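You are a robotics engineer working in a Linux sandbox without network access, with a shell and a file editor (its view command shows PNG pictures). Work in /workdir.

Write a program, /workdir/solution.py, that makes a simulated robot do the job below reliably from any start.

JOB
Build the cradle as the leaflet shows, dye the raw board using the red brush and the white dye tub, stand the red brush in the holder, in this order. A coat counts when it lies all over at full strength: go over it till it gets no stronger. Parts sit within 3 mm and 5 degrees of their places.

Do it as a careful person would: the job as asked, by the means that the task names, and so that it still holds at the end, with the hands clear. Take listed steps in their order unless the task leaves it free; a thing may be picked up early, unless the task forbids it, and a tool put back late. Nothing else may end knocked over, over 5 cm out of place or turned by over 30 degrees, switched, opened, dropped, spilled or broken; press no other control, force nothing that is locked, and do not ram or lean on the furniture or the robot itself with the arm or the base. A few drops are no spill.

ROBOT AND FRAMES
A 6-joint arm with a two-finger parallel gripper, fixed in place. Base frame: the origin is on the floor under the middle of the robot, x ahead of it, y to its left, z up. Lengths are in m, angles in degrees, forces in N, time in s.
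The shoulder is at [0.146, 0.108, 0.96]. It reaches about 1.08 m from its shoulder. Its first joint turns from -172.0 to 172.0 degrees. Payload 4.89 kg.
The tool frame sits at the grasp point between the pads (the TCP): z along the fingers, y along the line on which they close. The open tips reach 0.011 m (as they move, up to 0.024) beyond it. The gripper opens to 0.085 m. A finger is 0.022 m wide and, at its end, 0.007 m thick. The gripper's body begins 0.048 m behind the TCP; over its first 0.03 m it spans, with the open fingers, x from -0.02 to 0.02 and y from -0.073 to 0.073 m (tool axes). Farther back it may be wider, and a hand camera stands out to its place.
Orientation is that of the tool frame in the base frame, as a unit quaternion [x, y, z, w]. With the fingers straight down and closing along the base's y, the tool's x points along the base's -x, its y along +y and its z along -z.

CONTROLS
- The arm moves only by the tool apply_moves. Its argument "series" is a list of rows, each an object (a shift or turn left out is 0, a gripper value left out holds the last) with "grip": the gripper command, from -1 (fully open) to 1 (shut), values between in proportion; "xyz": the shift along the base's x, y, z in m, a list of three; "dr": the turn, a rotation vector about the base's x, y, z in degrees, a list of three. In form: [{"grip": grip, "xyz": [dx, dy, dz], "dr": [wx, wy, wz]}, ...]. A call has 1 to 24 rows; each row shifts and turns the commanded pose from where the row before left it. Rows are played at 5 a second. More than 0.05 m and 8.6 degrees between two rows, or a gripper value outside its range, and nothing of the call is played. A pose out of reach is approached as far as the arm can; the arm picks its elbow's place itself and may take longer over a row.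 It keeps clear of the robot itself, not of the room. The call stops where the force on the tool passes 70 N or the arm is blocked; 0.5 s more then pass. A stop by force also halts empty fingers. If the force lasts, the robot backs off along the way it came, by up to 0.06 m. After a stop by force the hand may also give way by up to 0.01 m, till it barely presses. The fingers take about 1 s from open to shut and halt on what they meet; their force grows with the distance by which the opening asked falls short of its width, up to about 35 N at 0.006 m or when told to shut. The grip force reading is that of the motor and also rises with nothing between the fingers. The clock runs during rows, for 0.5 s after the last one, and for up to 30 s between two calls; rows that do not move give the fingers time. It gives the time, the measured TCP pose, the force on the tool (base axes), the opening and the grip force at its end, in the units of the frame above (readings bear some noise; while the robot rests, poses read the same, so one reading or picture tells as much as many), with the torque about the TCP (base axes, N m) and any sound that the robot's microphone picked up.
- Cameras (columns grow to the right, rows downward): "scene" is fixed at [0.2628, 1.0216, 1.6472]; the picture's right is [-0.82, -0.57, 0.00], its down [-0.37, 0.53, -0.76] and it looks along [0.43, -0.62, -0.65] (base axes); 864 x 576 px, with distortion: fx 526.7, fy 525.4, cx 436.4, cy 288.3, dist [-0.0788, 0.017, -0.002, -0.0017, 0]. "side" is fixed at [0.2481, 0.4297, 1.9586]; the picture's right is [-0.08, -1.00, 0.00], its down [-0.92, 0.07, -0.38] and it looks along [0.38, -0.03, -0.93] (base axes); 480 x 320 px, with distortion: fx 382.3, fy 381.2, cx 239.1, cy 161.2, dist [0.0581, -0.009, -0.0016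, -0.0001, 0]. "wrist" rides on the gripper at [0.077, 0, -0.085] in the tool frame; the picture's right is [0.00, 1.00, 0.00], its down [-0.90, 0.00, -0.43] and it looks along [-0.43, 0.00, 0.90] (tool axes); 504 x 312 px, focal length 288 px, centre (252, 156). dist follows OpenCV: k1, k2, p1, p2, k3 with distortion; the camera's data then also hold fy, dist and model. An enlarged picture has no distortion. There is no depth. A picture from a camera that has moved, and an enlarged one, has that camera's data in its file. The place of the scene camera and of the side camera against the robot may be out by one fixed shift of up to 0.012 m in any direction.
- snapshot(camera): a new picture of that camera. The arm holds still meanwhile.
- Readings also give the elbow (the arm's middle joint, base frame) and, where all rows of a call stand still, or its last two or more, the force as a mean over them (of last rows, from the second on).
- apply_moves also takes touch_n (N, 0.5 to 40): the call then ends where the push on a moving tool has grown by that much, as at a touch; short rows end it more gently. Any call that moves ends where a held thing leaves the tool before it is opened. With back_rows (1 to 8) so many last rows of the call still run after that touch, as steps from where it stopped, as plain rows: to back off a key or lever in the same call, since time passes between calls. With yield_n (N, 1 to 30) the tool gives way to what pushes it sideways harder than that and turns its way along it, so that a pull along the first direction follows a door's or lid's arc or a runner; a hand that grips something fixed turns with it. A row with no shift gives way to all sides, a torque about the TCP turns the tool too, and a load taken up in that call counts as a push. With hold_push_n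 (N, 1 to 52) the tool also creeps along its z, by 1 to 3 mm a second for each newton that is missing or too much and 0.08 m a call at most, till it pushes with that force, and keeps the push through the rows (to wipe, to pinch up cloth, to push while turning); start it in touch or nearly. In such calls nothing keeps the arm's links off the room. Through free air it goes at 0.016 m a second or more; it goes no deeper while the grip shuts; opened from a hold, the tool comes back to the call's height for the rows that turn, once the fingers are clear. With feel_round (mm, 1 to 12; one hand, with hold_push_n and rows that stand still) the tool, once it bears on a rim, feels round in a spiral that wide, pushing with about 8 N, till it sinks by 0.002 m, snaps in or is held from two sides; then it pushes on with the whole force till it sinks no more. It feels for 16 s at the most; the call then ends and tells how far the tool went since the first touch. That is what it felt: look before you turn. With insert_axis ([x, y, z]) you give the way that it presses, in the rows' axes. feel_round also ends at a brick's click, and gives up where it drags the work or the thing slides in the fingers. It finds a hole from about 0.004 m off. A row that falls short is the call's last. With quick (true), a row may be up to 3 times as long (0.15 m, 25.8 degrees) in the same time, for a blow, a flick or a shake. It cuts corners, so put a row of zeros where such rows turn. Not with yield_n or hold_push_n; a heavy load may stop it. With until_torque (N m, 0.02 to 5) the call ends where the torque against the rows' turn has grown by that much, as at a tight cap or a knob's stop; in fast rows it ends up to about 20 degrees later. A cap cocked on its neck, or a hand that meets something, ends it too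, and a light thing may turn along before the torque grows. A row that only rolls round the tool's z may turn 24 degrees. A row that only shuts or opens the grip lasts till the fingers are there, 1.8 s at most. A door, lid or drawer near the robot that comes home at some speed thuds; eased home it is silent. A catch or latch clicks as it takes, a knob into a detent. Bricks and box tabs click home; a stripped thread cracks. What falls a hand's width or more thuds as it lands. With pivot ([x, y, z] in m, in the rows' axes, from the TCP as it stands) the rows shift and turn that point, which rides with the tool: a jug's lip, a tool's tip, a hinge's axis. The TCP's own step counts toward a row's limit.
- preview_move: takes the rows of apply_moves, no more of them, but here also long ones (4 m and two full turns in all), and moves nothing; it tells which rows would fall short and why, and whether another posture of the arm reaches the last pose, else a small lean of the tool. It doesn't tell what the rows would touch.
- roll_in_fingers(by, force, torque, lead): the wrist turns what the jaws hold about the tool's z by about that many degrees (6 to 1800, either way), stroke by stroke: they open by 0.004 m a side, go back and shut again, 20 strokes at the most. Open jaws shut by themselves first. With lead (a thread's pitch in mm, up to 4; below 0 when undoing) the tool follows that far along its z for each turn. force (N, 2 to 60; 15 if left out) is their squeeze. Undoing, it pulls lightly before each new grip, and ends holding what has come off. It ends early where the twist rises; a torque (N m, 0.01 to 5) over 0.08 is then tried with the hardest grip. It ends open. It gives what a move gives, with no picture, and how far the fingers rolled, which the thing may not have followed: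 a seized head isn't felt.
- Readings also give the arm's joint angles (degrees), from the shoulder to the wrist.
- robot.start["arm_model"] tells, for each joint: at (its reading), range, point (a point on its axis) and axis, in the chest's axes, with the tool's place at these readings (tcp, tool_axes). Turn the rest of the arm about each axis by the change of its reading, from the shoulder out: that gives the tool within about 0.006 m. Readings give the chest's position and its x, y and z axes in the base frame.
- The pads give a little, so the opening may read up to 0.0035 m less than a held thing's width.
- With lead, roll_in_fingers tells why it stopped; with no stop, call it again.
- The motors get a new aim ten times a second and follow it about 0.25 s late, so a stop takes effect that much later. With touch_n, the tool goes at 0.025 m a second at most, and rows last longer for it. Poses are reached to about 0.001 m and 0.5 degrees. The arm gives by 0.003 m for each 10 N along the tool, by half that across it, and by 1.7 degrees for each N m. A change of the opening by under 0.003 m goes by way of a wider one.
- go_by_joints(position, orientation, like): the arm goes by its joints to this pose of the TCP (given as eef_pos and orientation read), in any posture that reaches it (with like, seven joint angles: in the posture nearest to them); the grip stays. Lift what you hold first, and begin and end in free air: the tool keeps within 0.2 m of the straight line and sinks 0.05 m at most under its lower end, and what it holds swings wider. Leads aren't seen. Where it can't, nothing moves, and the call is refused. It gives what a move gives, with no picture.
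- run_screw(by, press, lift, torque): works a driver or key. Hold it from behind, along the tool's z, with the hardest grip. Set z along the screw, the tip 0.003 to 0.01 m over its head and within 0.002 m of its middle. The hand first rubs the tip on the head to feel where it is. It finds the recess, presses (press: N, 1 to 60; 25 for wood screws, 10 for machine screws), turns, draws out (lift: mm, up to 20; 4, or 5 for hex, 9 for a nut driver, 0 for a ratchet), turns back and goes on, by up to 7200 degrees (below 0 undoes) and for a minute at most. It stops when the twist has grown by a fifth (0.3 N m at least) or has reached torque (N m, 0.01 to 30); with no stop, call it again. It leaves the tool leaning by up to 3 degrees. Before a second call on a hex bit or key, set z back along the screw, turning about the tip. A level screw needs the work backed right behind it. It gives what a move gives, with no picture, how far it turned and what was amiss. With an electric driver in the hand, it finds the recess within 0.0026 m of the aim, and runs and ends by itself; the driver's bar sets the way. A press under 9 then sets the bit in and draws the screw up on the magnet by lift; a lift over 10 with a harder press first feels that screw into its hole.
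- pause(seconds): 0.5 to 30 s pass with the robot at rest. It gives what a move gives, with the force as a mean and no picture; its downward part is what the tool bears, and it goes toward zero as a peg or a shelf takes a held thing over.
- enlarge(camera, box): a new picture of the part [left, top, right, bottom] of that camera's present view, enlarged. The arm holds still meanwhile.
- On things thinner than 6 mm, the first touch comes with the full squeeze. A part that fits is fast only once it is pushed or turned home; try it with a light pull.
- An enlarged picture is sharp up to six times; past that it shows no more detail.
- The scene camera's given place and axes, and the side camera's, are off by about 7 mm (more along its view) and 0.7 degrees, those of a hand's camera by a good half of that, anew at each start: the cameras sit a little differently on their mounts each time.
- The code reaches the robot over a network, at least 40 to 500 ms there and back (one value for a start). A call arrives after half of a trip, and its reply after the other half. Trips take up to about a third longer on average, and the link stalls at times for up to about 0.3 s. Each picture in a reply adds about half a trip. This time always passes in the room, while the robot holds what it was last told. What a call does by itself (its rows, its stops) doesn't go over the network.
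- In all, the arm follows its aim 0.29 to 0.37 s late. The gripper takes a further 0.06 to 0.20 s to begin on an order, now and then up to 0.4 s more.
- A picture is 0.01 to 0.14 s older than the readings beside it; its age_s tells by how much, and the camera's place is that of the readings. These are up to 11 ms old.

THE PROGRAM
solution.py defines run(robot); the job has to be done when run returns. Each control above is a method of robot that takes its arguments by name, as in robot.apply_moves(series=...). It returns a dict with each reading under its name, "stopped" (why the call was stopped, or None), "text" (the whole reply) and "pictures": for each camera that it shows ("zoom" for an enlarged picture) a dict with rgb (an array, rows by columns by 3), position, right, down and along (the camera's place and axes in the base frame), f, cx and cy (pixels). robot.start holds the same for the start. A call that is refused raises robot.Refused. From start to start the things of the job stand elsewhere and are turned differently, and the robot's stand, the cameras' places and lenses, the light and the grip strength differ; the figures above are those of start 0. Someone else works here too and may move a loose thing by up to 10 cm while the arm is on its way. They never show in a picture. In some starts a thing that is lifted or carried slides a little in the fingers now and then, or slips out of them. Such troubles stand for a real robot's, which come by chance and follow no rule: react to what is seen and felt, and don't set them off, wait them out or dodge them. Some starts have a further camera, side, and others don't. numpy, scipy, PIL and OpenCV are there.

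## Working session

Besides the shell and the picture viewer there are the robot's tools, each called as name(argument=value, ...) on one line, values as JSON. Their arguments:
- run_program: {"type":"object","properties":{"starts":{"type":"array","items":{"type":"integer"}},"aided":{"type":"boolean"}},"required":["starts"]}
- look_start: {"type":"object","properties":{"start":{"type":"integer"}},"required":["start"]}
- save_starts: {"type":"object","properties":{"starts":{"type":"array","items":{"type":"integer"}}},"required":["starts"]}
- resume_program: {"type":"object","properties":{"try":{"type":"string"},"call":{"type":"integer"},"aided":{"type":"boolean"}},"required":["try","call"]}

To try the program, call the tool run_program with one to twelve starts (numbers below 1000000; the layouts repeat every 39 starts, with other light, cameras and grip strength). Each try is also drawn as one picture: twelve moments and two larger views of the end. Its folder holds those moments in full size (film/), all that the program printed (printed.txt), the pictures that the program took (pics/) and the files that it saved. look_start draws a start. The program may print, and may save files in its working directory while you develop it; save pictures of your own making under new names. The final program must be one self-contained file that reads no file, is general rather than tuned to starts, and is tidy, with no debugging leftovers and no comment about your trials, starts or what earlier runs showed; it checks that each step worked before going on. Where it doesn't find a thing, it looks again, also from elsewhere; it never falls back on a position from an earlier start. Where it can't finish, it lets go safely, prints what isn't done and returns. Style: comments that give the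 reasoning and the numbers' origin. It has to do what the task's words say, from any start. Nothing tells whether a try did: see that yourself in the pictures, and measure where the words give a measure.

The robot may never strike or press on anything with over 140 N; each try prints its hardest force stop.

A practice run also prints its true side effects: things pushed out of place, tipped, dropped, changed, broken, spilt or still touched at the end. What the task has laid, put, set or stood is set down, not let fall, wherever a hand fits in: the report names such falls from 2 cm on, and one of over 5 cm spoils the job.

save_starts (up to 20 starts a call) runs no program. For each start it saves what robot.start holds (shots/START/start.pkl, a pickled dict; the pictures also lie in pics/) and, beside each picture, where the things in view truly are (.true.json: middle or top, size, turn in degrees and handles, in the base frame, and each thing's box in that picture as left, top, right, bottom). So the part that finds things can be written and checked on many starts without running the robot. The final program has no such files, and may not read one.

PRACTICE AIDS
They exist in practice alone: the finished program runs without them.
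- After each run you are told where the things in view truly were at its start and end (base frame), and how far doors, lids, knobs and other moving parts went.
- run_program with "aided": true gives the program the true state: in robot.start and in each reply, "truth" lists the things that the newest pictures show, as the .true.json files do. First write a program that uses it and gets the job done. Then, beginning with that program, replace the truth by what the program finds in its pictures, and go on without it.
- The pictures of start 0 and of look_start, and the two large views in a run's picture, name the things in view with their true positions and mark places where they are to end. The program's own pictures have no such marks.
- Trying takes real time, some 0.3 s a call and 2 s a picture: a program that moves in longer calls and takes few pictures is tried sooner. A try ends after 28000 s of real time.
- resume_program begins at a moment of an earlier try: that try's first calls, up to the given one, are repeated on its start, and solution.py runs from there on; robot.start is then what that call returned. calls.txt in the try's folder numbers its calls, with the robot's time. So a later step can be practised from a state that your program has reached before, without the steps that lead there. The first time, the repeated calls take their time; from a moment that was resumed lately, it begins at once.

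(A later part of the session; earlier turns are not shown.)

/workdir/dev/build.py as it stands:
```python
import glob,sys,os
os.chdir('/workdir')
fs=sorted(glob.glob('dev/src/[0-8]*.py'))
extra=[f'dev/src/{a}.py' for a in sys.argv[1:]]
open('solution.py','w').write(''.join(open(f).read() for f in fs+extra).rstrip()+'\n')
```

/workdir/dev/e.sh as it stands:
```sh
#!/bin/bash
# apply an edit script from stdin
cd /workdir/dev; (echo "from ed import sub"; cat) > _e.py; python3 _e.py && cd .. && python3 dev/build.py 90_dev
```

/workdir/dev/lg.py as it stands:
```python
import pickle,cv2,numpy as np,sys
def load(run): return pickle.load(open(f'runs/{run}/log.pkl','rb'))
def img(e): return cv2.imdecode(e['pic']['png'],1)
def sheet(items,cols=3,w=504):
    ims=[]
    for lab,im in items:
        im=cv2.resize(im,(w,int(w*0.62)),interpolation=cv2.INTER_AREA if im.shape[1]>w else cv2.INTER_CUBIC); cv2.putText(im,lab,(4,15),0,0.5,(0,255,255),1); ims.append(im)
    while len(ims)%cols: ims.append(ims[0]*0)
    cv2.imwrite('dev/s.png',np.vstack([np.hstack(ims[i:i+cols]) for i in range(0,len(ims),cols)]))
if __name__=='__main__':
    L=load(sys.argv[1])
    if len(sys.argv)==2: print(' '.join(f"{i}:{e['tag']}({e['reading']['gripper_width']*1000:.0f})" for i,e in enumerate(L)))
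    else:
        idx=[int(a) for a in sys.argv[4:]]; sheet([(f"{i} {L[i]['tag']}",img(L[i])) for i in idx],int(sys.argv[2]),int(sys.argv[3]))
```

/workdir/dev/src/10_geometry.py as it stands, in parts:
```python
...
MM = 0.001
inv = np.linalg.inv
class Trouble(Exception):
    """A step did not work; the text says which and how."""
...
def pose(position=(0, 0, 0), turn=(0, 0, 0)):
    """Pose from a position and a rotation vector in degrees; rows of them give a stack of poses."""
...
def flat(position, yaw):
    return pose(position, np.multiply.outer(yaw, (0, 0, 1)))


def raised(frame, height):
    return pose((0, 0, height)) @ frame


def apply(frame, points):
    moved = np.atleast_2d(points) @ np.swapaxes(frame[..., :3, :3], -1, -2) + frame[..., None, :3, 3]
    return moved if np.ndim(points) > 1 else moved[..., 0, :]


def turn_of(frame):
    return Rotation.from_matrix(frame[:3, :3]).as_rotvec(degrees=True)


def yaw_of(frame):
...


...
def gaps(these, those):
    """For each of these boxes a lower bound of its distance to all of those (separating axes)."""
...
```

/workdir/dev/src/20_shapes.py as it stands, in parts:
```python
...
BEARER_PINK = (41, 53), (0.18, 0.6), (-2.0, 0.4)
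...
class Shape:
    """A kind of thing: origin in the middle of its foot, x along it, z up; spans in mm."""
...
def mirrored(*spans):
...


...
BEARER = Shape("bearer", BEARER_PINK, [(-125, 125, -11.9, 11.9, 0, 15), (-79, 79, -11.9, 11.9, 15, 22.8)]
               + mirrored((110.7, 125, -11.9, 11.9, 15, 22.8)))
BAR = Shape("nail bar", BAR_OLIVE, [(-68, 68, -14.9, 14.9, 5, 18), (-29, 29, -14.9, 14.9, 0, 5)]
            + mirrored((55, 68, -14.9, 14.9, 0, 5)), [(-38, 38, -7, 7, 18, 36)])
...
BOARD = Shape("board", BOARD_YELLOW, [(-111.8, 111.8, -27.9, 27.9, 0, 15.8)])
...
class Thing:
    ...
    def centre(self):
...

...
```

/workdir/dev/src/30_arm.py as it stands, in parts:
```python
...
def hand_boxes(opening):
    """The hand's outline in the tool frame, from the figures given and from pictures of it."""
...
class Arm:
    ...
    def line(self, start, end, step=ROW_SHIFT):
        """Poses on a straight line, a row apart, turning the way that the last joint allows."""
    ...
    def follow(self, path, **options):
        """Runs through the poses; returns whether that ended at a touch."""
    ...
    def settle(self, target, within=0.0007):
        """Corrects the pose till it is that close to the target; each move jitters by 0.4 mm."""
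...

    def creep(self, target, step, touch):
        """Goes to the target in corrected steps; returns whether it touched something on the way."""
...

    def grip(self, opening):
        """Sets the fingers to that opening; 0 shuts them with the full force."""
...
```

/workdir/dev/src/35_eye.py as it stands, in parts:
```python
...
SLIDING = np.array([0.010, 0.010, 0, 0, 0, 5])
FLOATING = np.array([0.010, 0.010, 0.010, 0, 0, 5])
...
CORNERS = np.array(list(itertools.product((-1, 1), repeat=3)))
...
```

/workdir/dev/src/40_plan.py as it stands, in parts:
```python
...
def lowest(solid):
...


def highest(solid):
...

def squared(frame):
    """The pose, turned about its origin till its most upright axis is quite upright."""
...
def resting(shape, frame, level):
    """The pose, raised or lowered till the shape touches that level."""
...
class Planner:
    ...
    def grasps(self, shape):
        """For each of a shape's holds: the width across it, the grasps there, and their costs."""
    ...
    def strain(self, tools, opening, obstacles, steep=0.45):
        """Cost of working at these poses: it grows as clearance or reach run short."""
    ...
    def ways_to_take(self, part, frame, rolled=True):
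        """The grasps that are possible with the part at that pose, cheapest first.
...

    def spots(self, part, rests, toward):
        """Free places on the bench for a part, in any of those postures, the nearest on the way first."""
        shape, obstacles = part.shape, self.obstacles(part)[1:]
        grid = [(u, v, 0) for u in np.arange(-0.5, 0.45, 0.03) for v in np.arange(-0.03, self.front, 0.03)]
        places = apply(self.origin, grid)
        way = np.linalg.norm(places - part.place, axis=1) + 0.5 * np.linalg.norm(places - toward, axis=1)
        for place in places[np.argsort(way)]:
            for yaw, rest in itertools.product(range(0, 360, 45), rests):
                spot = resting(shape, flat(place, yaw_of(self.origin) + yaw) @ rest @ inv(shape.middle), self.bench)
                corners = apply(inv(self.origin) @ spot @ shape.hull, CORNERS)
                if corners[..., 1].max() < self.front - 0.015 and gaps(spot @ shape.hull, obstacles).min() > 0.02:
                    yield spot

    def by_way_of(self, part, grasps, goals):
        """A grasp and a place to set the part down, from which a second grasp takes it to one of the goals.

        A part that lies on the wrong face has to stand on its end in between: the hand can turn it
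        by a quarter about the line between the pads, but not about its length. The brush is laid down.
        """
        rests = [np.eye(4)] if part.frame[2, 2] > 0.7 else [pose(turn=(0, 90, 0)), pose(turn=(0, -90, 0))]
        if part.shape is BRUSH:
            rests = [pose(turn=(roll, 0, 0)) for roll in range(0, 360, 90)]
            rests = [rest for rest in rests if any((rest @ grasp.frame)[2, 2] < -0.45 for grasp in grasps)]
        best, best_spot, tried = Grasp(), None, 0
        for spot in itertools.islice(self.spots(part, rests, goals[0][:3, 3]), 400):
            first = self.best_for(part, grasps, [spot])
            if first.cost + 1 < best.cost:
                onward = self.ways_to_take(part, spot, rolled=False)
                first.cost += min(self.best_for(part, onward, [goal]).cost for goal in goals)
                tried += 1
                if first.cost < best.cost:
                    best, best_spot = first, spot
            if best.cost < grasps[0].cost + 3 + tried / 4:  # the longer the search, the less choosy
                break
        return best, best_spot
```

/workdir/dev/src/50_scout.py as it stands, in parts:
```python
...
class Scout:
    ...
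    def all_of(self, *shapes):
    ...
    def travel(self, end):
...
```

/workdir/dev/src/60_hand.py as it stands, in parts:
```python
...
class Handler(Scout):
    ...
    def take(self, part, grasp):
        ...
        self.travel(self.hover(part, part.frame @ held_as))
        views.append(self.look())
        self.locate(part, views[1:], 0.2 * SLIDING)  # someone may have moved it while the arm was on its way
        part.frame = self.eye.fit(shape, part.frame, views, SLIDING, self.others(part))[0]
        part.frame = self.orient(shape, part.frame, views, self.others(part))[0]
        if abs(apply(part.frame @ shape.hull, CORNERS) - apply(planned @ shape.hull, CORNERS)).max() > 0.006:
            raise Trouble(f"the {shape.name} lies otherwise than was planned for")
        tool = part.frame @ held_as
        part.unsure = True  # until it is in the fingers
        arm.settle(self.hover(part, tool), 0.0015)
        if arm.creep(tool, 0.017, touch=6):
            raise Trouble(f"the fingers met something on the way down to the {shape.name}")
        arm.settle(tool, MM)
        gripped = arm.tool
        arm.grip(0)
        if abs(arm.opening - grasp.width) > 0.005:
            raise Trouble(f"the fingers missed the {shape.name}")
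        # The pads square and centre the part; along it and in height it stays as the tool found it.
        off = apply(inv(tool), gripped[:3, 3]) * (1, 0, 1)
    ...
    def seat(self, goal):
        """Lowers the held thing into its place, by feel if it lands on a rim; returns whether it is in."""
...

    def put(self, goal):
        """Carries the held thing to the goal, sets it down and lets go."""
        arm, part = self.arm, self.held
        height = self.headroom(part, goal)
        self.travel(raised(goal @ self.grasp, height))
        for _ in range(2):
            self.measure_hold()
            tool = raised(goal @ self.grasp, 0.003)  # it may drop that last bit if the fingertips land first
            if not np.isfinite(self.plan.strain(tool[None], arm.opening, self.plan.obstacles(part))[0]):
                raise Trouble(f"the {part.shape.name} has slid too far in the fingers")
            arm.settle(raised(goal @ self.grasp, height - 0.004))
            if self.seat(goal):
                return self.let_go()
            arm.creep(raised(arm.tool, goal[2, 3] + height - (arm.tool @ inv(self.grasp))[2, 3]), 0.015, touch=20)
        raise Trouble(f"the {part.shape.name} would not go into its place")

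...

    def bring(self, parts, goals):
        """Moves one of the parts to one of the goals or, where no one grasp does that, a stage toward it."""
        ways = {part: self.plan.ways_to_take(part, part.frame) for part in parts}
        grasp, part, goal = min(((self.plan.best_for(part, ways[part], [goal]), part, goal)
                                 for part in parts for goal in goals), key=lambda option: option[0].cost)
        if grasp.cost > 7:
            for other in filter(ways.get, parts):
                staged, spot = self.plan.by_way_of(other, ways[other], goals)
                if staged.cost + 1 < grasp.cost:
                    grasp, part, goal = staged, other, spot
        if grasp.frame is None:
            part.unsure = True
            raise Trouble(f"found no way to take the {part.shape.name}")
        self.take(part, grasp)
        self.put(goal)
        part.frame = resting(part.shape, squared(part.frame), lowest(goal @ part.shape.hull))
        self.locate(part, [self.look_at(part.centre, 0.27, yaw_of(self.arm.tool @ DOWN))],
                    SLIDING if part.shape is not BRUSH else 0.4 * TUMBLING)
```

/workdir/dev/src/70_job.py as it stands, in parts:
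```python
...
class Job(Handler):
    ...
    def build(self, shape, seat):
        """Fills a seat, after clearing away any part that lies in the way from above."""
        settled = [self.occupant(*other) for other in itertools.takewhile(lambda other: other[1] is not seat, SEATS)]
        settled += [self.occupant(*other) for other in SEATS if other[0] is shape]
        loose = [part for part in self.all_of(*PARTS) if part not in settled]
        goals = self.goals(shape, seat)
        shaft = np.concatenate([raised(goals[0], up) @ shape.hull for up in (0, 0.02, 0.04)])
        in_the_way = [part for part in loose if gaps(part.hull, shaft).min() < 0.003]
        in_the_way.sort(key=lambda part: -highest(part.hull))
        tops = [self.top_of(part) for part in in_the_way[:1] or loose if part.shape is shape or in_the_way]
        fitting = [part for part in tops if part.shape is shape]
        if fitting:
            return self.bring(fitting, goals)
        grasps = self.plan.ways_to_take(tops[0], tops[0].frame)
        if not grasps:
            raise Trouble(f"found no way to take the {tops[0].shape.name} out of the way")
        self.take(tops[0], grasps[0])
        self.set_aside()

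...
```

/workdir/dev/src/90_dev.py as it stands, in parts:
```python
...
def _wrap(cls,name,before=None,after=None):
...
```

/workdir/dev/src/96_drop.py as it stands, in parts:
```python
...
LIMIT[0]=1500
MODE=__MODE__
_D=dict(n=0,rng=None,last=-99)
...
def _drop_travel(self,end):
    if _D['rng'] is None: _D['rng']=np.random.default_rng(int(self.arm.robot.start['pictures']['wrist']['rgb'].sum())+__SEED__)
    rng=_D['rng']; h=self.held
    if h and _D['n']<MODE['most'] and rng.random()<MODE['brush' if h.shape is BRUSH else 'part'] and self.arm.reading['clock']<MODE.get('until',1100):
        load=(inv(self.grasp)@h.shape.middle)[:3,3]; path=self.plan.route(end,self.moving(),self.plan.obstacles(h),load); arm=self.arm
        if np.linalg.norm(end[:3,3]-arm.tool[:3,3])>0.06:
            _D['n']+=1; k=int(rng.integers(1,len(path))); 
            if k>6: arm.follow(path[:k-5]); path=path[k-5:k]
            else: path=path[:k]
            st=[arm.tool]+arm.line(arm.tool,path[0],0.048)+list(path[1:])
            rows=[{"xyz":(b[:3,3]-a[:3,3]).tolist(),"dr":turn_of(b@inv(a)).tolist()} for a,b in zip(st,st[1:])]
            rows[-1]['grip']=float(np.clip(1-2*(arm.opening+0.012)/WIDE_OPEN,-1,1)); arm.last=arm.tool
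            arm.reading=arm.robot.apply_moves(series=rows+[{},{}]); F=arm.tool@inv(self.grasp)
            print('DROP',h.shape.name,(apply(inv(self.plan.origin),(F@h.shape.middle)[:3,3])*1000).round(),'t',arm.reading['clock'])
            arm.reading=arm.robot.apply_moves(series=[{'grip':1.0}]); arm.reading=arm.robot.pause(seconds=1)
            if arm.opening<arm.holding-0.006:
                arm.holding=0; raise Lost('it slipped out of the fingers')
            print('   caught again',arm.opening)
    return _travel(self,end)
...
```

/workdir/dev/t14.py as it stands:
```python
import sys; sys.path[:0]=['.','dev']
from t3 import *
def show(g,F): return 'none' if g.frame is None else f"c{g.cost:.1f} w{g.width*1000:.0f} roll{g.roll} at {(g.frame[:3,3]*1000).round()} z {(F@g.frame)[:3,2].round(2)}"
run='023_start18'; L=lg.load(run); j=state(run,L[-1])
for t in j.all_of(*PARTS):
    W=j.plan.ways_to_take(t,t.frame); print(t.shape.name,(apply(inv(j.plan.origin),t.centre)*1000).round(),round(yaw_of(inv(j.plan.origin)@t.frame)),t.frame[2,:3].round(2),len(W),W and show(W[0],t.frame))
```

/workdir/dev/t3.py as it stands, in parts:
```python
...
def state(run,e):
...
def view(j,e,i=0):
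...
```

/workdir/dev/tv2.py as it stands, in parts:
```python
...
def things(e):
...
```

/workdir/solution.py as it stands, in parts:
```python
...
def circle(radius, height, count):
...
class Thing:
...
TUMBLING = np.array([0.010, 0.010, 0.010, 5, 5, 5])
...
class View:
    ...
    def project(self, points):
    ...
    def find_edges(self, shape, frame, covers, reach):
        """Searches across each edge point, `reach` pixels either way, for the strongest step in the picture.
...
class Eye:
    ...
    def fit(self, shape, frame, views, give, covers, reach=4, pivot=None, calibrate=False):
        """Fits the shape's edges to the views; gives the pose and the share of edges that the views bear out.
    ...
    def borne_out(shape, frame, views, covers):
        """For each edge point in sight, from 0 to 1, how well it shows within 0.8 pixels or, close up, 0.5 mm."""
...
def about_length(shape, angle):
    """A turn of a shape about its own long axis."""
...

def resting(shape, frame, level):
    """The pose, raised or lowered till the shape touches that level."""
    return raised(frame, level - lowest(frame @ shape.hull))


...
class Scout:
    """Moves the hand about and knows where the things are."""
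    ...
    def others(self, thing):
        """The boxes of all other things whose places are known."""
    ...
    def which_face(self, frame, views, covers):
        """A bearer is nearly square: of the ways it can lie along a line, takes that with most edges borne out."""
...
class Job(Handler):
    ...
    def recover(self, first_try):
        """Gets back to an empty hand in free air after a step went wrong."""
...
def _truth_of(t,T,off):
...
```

View /workdir/dev/s.png

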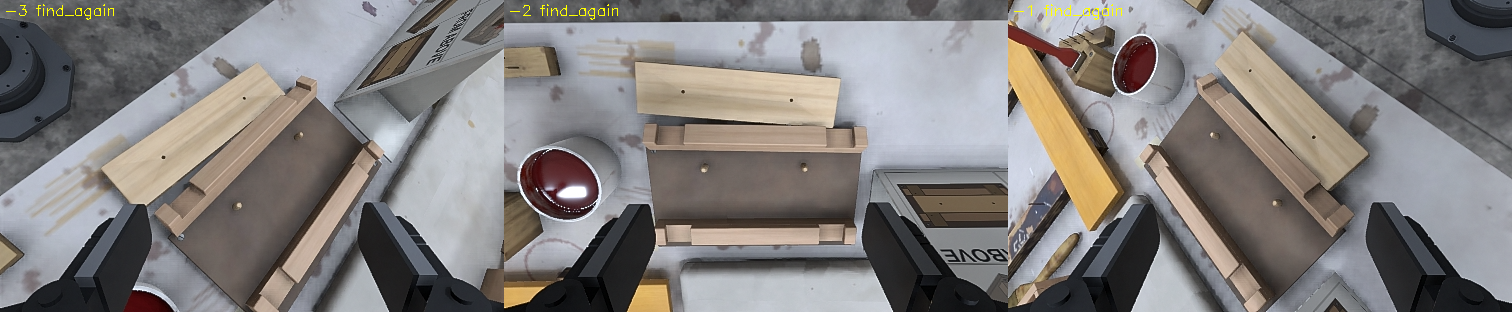

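```bash
cd /workdir; dev/e.sh <<'EOF'
sub('40', '''                corners = apply(inv(self.origin) @ spot @ shape.hull, CORNERS)
                if corners[..., 1].max() < self.front - 0.015 and gaps(spot @ shape.hull, obstacles).min() > 0.02:
                    yield spot
''', '''                if self.from_edge(spot @ shape.hull) > 0.015 and gaps(spot @ shape.hull, obstacles).min() > 0.02:
                    yield spot
''')
sub('40', '''    def spots(self, part, rests, toward):
''', '''    def from_edge(self, solid):
        return self.front - apply(inv(self.origin) @ solid, CORNERS)[..., 1].max()

    def spots(self, part, rests, toward):
''')
sub('40', '''        return best, best_spot
''', '''        return best, best_spot

    def way_to_slide(self, part):
        """What to slide, with the shut fingers at which pose and by what shift, so that the part can be gripped."""
        level = pose(part.centre) @ pose(turn=turn_of(squared(part.frame))) @ inv(part.shape.middle)
        beside = [thing for thing in self.things if thing.shape in (BEARER, BAR, BOARD) and thing is not part
                  and lowest(thing.hull) < self.bench + 0.004 and gaps(thing.hull, part.hull).min() < 0.02]
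        for length, mover, heading in itertools.product((0.02, 0.04, 0.08, 0.13), [part] + beside, range(0, 360, 45)):
            start, obstacles = mover.frame, self.obstacles(mover)
            shift = pose(apply(flat((0, 0, 0), yaw_of(start) + heading), (length, 0, 0)))
            room = [gaps(pose(s * shift[:3, 3]) @ mover.hull, np.concatenate([obstacles[2:], self.ground[1:]])).min()
                    for s in np.linspace(0, 1, 8)]
            if min(room) < min(room[0], 0) - MM or self.from_edge(shift @ mover.hull) < min(self.from_edge(mover.hull), 0.005):
                continue
            mover.frame = shift @ start
            helps = self.ways_to_take(part, shift @ level if mover is part else level, rolled=False)
            mover.frame = start
            if helps:
                _, frames, costs = zip(*self.grasps(mover.shape))
                tools = squared(start) @ np.concatenate(frames)
                tools[:, 2, 3] += highest(mover.hull) - lowest(tools[:, None] @ hand_boxes(0))
                costs = np.concatenate(costs) + self.strain(tools, 0, obstacles) + self.strain(shift @ tools, 0, obstacles)
                if np.isfinite(costs.min()):
                    return mover, tools[costs.argmin()], shift
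        raise Trouble(f"found no way to get at the {part.shape.name}")
''')
sub('60', '''    def put(self, goal):
''', '''    def attainable(self, goal):
        """The goal or, if the part has turned in the fingers so that the hand has no room there, the goal tipped a little."""
        part = self.held
        for tip in (0, 2, -2, 4, -4, 6, -6):
            aim = goal @ part.shape.middle @ pose(turn=tip * self.grasp[:3, 1]) @ inv(part.shape.middle)
            aim = resting(part.shape, aim, lowest(goal @ part.shape.hull))
            tool = raised(aim @ self.grasp, 0.003)  # it may drop that last bit if the fingertips land first
            if np.isfinite(self.plan.strain(tool[None], self.arm.opening, self.plan.obstacles(part))[0]):
                return aim
        raise Trouble(f"the {part.shape.name} has slid too far in the fingers")

    def put(self, goal):
''')
sub('60', '''            tool = raised(goal @ self.grasp, 0.003)  # it may drop that last bit if the fingertips land first
            if not np.isfinite(self.plan.strain(tool[None], arm.opening, self.plan.obstacles(part))[0]):
                raise Trouble(f"the {part.shape.name} has slid too far in the fingers")
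            arm.settle(raised(goal @ self.grasp, height - 0.004))
            if self.seat(goal):
''', '''            aim = self.attainable(goal)
            arm.settle(raised(aim @ self.grasp, height - 0.004))
            if self.seat(aim):
''')
sub('60', '''    def bring(self, parts, goals):
''', '''    def make_room(self, part):
        """Frees a part that the fingers cannot get around: presses on it, or on its neighbour, and slides that away."""
        arm, part.unsure = self.arm, True
        mover, tool, shift = self.plan.way_to_slide(part)
        arm.grip(0)
        self.travel(raised(tool, 0.02))
        mover.unsure = True
        if arm.creep(raised(tool, -0.022), 0.014, touch=3):  # a bar's ends lie 18 mm under its nails' points
            arm.follow([arm.tool] * 5 + arm.line(arm.tool, shift @ arm.tool, 0.005), hold_push_n=8, insert_axis=[0, 0, -1])
            mover.frame = shift @ mover.frame
        raise Trouble(f"the fingers had no room around the {part.shape.name}")

    def bring(self, parts, goals):
''')
sub('60', '''            part.unsure = True
            raise Trouble(f"found no way to take the {part.shape.name}")
''', '''            return self.make_room(part)
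''')
sub('70', '''            raise Trouble(f"found no way to take the {tops[0].shape.name} out of the way")
''', '''            return self.make_room(tops[0])
''')
EOF
cat >> dev/t14.py <<'EOF'
t=j.all_of(BEARER)[0] if j.all_of(BEARER)[0].frame[2,2]<.9 else j.all_of(BEARER)[1]; t0=time.time()
m,T,s=j.plan.way_to_slide(t); print(m.shape.name,(apply(inv(m.frame),T[:3,3])*1000).round(),T[:3,2].round(2),s[:3,3].round(3),time.time()-t0)
EOF
python3 -W ignore dev/t14.py | tail -1; grep -n -A22 "t 3[0-9][0-9]" runs/023_start20/printed.txt | cut -c1-140 | head -40
```

```text
bearer [ -1. -34.  41.] [ 0.01  0.26 -0.97] [0.   0.02 0.  ] 1.9194750785827637
39:DROP bearer [55. 79. 44.] t 351.5
40-Setback: it slipped out of the fingers
41-find_again bearer [0.725 0.313 0.832] # 28
42-   found q0.82 [0.71  0.262 0.823] bearer err [ 0.3 -0.6 -1.3] yaw -0.2 tilt 180/90
43-take bearer t=375.1 cost 4.7 roll 0 w 0.024 at [70. -0. -6.] z [ 0.01 -0.5  -0.87]
44-   sight #31/1 q0.91 bearer err [ 0.1 -1.  -1.3] yaw -0.3 tilt 180/90
45-   sight #32/1 q0.90 bearer err [-0.2 -1.2 -1.3] yaw -0.2 tilt 180/90
46-   hold #33 q0.86 moved [ 0.1 -0.  -0.3] [-0.1  0.1 -0.4] bearer err [-0.3 -0.8 -1. ] yaw 0.1 tilt 180/90
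47-   hold #34 q0.89 moved [-0.5 -0.1 -1.4] [ 0.1 -0.1  0. ] bearer err [-0.3 -0.1 -1. ] yaw 81.2 tilt 90/90
48-   pressed left -1.3 off [0.3 0.6] F [ 0.6 -0.6  2.9]
49-   seat True left -1.3 F [ 0.6 -0.6  2.9]
50-   sight #35/1 q0.75 bearer err [-0.4 -0.4 -0.1] yaw 7.8 tilt 90/90
51-take bearer t=466.4 cost 1.2 roll 0 w 0.024 at [ 7.  0. 29.] z [ 0.01 -0.87 -0.5 ]
52-   sight #36/1 q0.82 bearer err [-0.7 -0.6 -0.1] yaw 7.1 tilt 90/90
53-   sight #37/1 q0.74 bearer err [-0.6  1.2 -0.1] yaw 7.4 tilt 90/90
54-   hold #38 q0.72 moved [-0.8 -0.7  0.1] [ 0.   0.2 -0.1] bearer err [-1.1  0.2 -0.7] yaw 43.6 tilt 90/90
55-   hold #39 q0.73 moved [1.7 0.1 0.2] [ 0.  -0.8 -0.1] bearer err [-0.2 -0.4  0. ] yaw -0.1 tilt 1/90
56-   pressed left 13.4 off [ 0.1 -0.3] F [-0.8  0.4  4.7]
57-   felt False at [-2.9 -3.4 -0.5] in 69s F [ 0.3 -0.3  0.4]
58-   seat False left 12.9 F [ 0.3 -0.3  0.4]
59-   hold #40 q0.77 moved [0.6 0.1 0.2] [ 0.  -0.1  0.1] bearer err [-0.8 -1.5 -0.4] yaw -0.4 tilt 0/90
60-   pressed left 13.0 off [-0.   0.4] F [0.4 2.8 6.1]
61-   felt False at [-3.1 -3.2  0.1] in 66s F [0.2 0.8 3.2]
```

```bash
cd /workdir; dev/e.sh <<'EOF'
sub('40', '''        level = pose(part.centre) @ pose(turn=turn_of(squared(part.frame))) @ inv(part.shape.middle)
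''', '')
sub('40', '''            helps = self.ways_to_take(part, shift @ level if mover is part else level, rolled=False)
''', '''            still_leans = mover is part and room[-1] < 0.002
            helps = self.ways_to_take(part, part.frame if still_leans else levelled(part), rolled=False)
''')
sub('40', '''tools = squared(start) @ np.concatenate(frames)''', '''tools = levelled(mover) @ np.concatenate(frames)''')
sub('40', '''def resting(shape, frame, level):
''', '''def levelled(thing):
    """The thing's pose, squared about its middle."""
    return squared(thing.frame @ thing.shape.middle) @ inv(thing.shape.middle)


def resting(shape, frame, level):
''')
EOF
python3 -W ignore dev/t14.py | tail -1; cat > dev/t15.py <<'EOF'
import sys; sys.path[:0]=['.','dev']
from t3 import *
from solution import _truth_of
run,i=sys.argv[1],int(sys.argv[2]); L=lg.load(run); j=state(run,L[i]); V=[view(j,L[k],k) for k in(i,i+1,i+2)]; T=[x for k in(i,i+1,i+2) for x in L[k]['truth']]
k=[n for n,t in enumerate(j.things) if t.unsure and t.shape is BEARER][0]; t=j.things[k]; frame=L[i+3]['things'][k][1]; covers=j.others(t)
upright=np.degrees(np.arctan2(-frame[2,1],frame[2,2])); ims=[]
for roll in (0,*(upright+np.arange(0,360,90))):
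    f=frame@about_length(BEARER,roll)
    for reach in (6,3): f=j.eye.fit(BEARER,f,V,TUMBLING,covers,reach)[0]
    b=j.eye.borne_out(BEARER,f,V,covers); print(round(roll),f[2,:3].round(2),len(b),b.mean().round(2),(b-.6).sum().round(),_truth_of(Thing(BEARER,f),T,0))
    if roll==0 or abs(f[2,1])>.7:
        for v in V:
            p,n,fo,s=v.find_edges(BEARER,f,covers,1.5); at=v.project(apply(f,p)); miss=(at*n).sum(1)-fo; b=s*np.exp(-0.5*(miss/0.8)**2)
            im=cv2.resize(lg.img(L[v.index]),None,fx=3,fy=3,interpolation=cv2.INTER_CUBIC)
            for a,x in zip(at,b): cv2.circle(im,tuple(((a+.5)*3).astype(int).tolist()),2,(0,255,0) if x>.5 else (0,0,255),-1)
            c=((at.mean(0))*3).astype(int).clip((380,236),(1512-380,936-236)); ims.append((f'{roll:.0f}',im[c[1]-236:c[1]+236,c[0]-380:c[0]+380]))
lg.sheet(ims,3,600)
EOF
python3 -W ignore dev/t15.py 023_start20 28
```

```text
board [ 0.  0. 40.] [ 0.  0. -1.] [0.002 0.02  0.   ] 2.5306758880615234
0 [-0.   -0.01 -1.  ] 391 0.81 82.0 err [ 0.2 -0.6 -0.9] yaw -0.2 tilt 180/90
-180 [-0.    0.01  1.  ] 499 0.7 52.0 err [ 0.2 -0.5  0.2] yaw -0.1 tilt 1/90
-90 [-0.  1.  0.] 473 0.57 -14.0 err [ 0.4 -0.6 -0.8] yaw -0.2 tilt 90/90
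0 [-0.   -0.01 -1.  ] 391 0.81 82.0 err [ 0.2 -0.6 -0.9] yaw -0.2 tilt 180/90
90 [-0.   -1.   -0.01] 498 0.78 90.0 err [-0.9 -0.4 -0.9] yaw -0.2 tilt 90/90
```

View /workdir/dev/s.png

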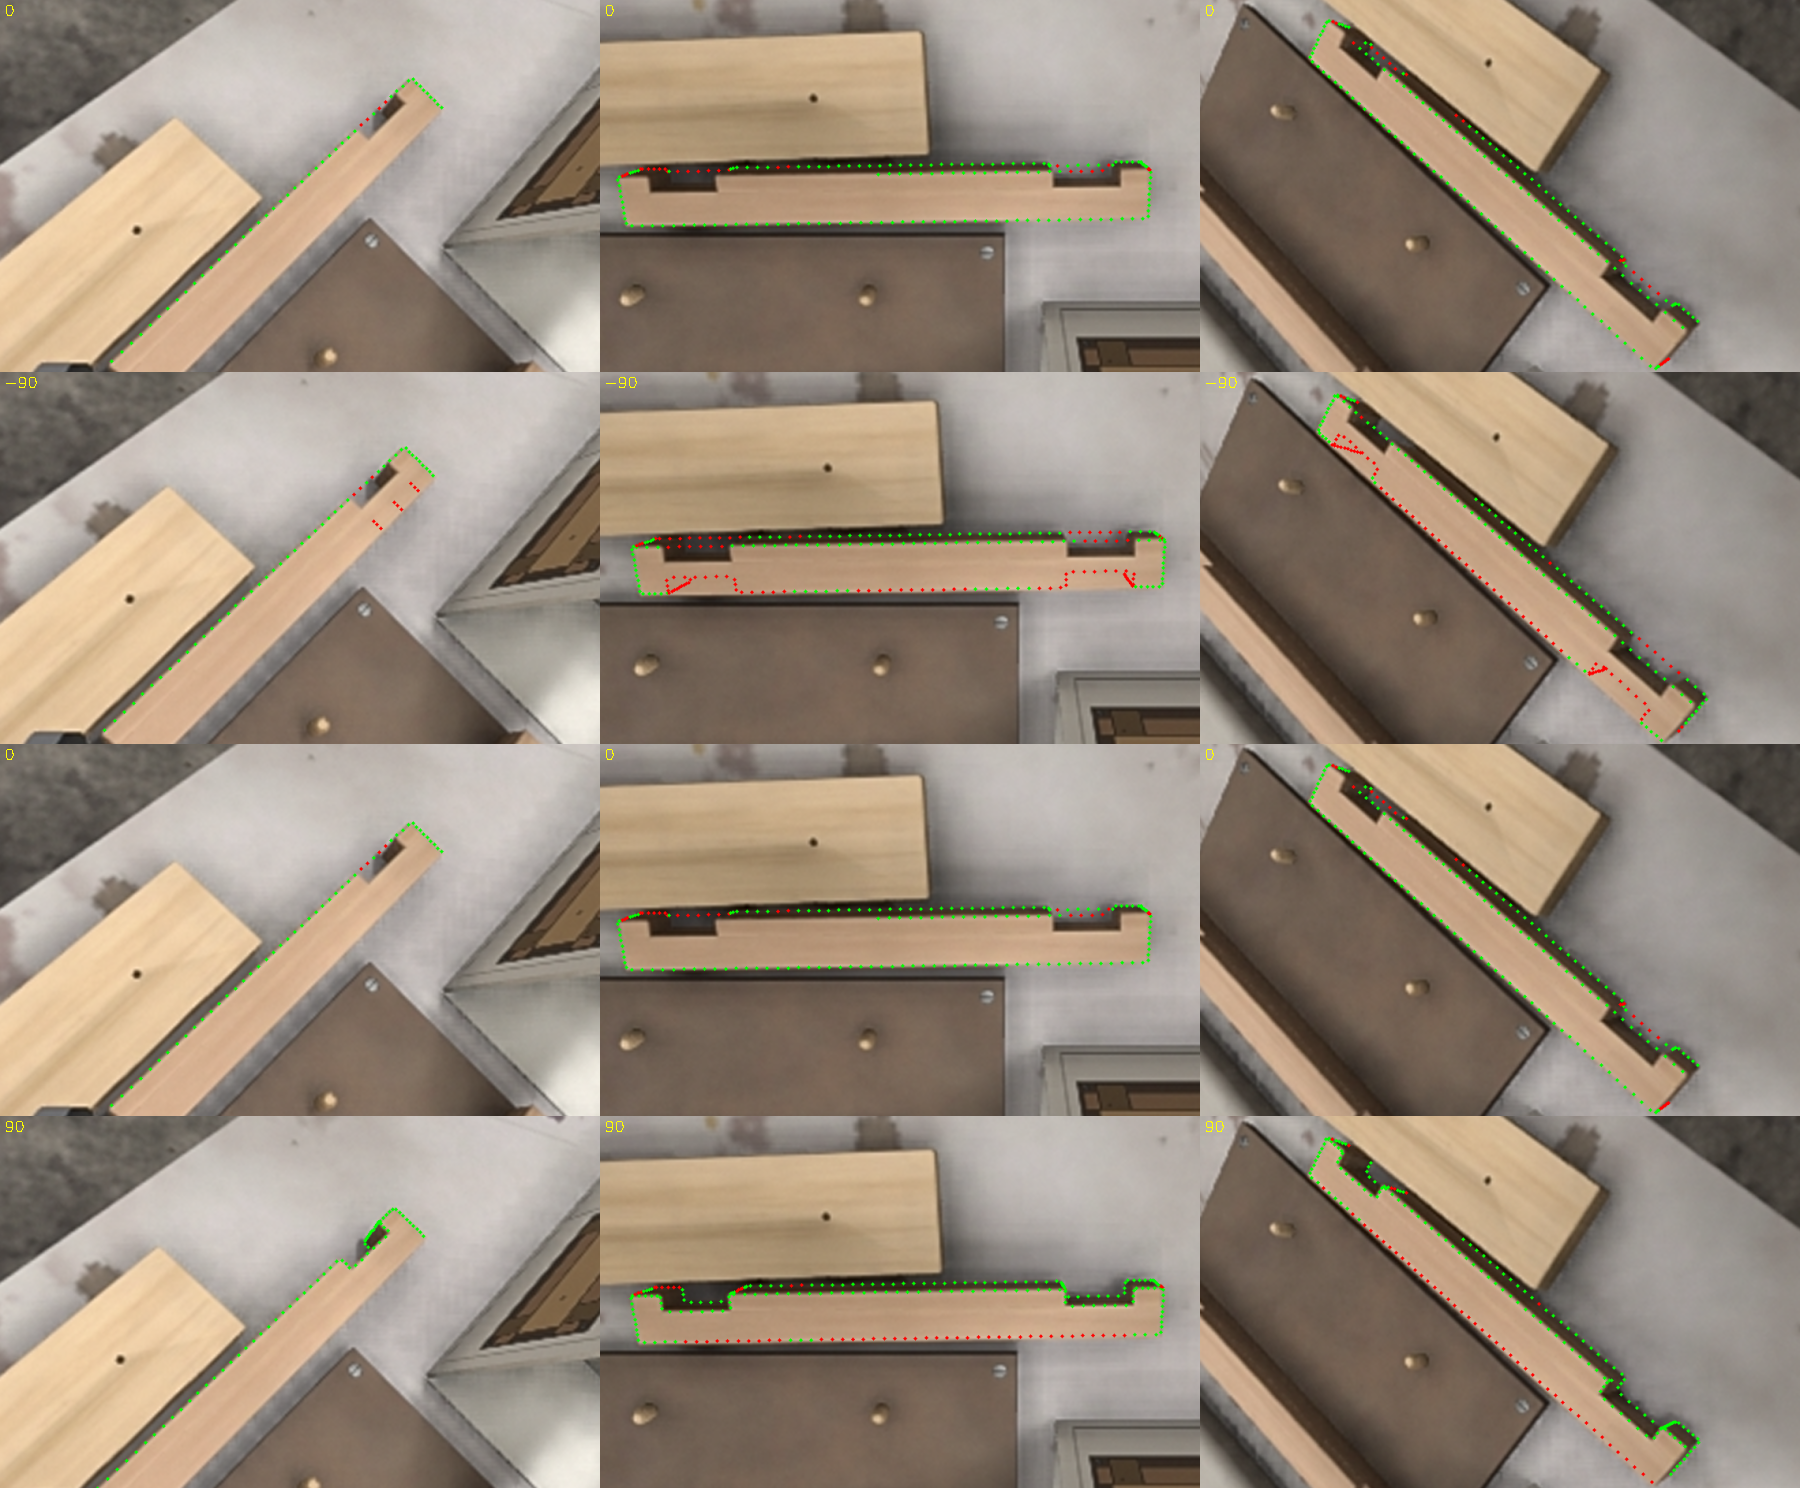

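```bash
cd /workdir; cat > dev/t16.py <<'EOF'
import sys,glob; sys.path[:0]=['.','dev']
from t3 import *
def model(a,b,w=11.9): return Shape("bearer",BEARER_PINK,[(-125,125,-w,w,0,a),(-79,79,-w,w,a,b)]+mirrored((110.7,125,-w,w,a,b)))
M=[model(15,22.8),model(15.5,23.3),model(16,23.8),model(16,24,12),model(15,23.8)]; Q=[];Z=[]
for r in sorted(glob.glob('runs/02[24]*')):
    run=r[5:]; L=lg.load(run)
    if run=='024_start21': continue
    i=next(i for i,e in enumerate(L) if e['tag']=='take'); j=state(run,L[i+1]); V=[view(j,L[k],k) for k in range(i+2)]
    c=np.array(L[i+1]['reading']['eef_pos']); t=min(j.all_of(BEARER),key=lambda t:np.linalg.norm(t.centre[:2]-c[:2])); cov=j.others(t)
    Q.append([j.eye.fit(m,t.frame,V[-2:],SLIDING,cov,3)[1] for m in M]+[j.eye.fit(m,t.frame,V[:3],SLIDING,cov,3)[1] for m in M]); Z.append([j.eye.fit(m,t.frame,V[:3]+V[-2:],FLOATING,cov,3)[0][2,3]-0.8 for m in M])
print(np.mean(Q,0).round(3).reshape(2,-1),(np.mean(Z,0)*1000).round(2))
L=lg.load('023_start20'); j=state('023_start20',L[28]); V=[view(j,L[k],k) for k in(28,29,30)]; k=[n for n,t in enumerate(j.things) if t.unsure and t.shape is BEARER][0]
f=L[31]['things'][k][1]@about_length(BEARER,90); cov=j.others(j.things[k])
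print([round(j.eye.fit(m,j.eye.fit(m,f,V,TUMBLING,cov,6)[0],V,TUMBLING,cov,3)[1],2) for m in M])
EOF
python3 -W ignore dev/t16.py
```

```text
[[0.847 0.814 0.77  0.717 0.766]
 [0.907 0.909 0.904 0.9   0.901]] [-0.15 -0.58 -1.02 -1.2  -0.98]
[0.78, 0.84, 0.88, 0.89, 0.83]
```

```bash
cd /workdir; dev/e.sh <<'EOF'
sub('10', '''import functools
''', '''import copy
import functools
''')
sub('20', '''BAR = Shape("nail bar"''', '''NOTCHES = copy.copy(BEARER)  # only they tell which face a bearer lies on
NOTCHES.edges = BEARER.edges[abs(abs(BEARER.edges[:, 0, 0]) - 0.095) < 0.017]
BAR = Shape("nail bar"''')
sub('50', '''            borne = self.eye.borne_out(BEARER, turned, views, covers)
            ways.append(((borne - 0.6).sum(), turned))  # an edge that does not show counts against it
''', '''            # An edge that does not show counts against it, and those of the notches count four times.
            whole, notches = ((self.eye.borne_out(shape, turned, views, covers) - 0.6).sum() for shape in (BEARER, NOTCHES))
            ways.append((whole + 3 * notches, turned))
''')
EOF
cat > dev/t17.py <<'EOF'
import sys,glob,re; sys.path[:0]=['.','dev']
from t3 import *
from solution import _truth_of
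for run in sys.argv[1:]:
    L=lg.load(run); seen=set()
    for m in re.finditer(r'find_again bearer \[(.*?)\] # (\d+)',open(f'runs/{run}/printed.txt').read()):
        i=int(m[2]); key=tuple(np.round(np.array(m[1].split(),float),2))
        if key in seen or i+3>=len(L): continue
        seen.add(key); j=state(run,L[i]); V=[view(j,L[k],k) for k in(i,i+1,i+2)]; T=[x for k in(i,i+1,i+2) for x in L[k]['truth']]
        k=[n for n,t in enumerate(j.things) if t.unsure and t.shape is BEARER]
        if not k or L[i+3]['things'][k[0]][2]: continue
        t=j.things[k[0]]; frame=L[i+3]['things'][k[0]][1]; covers=j.others(t); out=[]
        for r in (0,90): out.append(_truth_of(Thing(BEARER,j.which_face(frame@about_length(BEARER,r),V,covers)),T,0).partition('yaw')[2])
        print(run,i,out,flush=True)
EOF
export OMP_NUM_THREADS=1; (python3 -W ignore dev/t17.py 023_start15 023_start17 023_start18 024_start21 > dev/o1.txt 2>&1 & python3 -W ignore dev/t17.py 023_start19 023_start20 022_start6 022_start14 021_start8 > dev/o2.txt 2>&1; wait); cat dev/o1.txt dev/o2.txt
```

```text
023_start15 46 [' 0.1', ' 0.1']
023_start15 57 [' 0.2', ' 0.2']
023_start15 63 [' 0.1 tilt 90/90', ' 0.1 tilt 90/90']
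023_start15 74 [' 0.3', ' 0.3']
023_start17 11 [' -0.4', ' -0.4']
023_start17 22 [' -0.4 tilt 16/16', ' -0.4 tilt 16/16']
023_start18 11 [' 0.2', ' 0.2']
023_start18 22 [' -0.0', ' -0.0']
023_start18 28 [' 0.3', ' 0.3']
024_start21 25 [' 0.2', ' 0.2']
024_start21 31 [' 0.6 tilt 2/0', ' 0.6 tilt 2/0']
024_start21 58 [' 0.3', ' 0.3']
024_start21 66 [' -0.1', ' -0.1']
023_start19 11 [' -0.3 tilt 5/5', ' -0.3 tilt 5/5']
023_start19 16 [' -0.2 tilt 5/5', ' -0.2 tilt 5/5']
023_start19 22 [' -0.5', ' -0.5']
023_start19 35 [' 0.3', ' 0.3']
023_start19 41 [' -0.2', ' -0.2']
023_start20 11 [' -0.5', ' -0.5']
023_start20 17 [' -0.1', ' -0.1']
023_start20 28 [' -0.2 tilt 90/90', ' -0.2 tilt 90/90']
023_start20 41 [' 0.4 tilt 89/90', ' 0.4 tilt 89/90']
023_start20 52 [' 0.2 tilt 115/114', ' 0.2 tilt 115/114']
022_start6 16 [' 0.1', ' 0.1']
022_start14 11 [' -0.1', ' -0.1']
021_start8 11 [' -0.3', ' -0.3']
```

```bash
cd /workdir; cat > dev/src/97_jam.py <<'EOF'
# test: the bearers are first slid against each other
_survey2=Scout.survey
def _jam(self):
    _survey2(self); arm=self.arm; O=self.plan.origin
    b,a=sorted(self.all_of(BEARER),key=lambda t:apply(inv(O),t.place)[1])
    d=abs(apply(inv(b.frame),a.place)[1])-0.024; shift=pose(-O[:3,1]*d)
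    _,frames,costs=zip(*self.plan.grasps(BEARER)); tools=a.frame@np.concatenate(frames); tools[:,2,3]+=highest(a.hull)-lowest(tools[:,None]@hand_boxes(0)); ob=self.plan.obstacles(a,b)
    costs=np.concatenate(costs)+self.plan.strain(tools,0,ob)+self.plan.strain(shift@tools,0,ob)
    w=self.plan.way_to_slide; self.plan.way_to_slide=lambda p:(a,tools[costs.argmin()],shift)
    try: self.make_room(a)
    except Trouble as t: print('JAM',d.round(3),t)
    self.plan.way_to_slide=w; self.recover(True); b.unsure=True
Scout.survey=_jam
EOF
cat >> dev/src/90_dev.py <<'EOF'
_wrap(Planner,'way_to_slide',after=lambda s,r,b,p:print('slide',r[0].shape.name,'self' if r[0] is p else 'other',(apply(inv(r[0].frame),r[1][:3,3])*1000).round(),r[1][:3,2].round(2),(r[2][:3,3]*1000).round()))
_wrap(Planner,'by_way_of',after=lambda s,r,b,*a:print('   staged',round(r[0].cost,1),None if r[1] is None else (apply(inv(s.origin),r[1][:3,3])*1000).round()))
_wrap(Handler,'attainable',after=lambda s,r,b,g:np.linalg.norm(turn_of(r@inv(g)))>1 and print('   tipped',np.linalg.norm(turn_of(r@inv(g))).round()))
EOF
python3 dev/build.py 90_dev 96_drop 97_jam; sed -i "s/__MODE__/dict(most=3,part=0,brush=0.5,quick=1,until=1100)/; s/__SEED__/2/" solution.py; python3 -c "import solution"
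```

```text
(no output)
```

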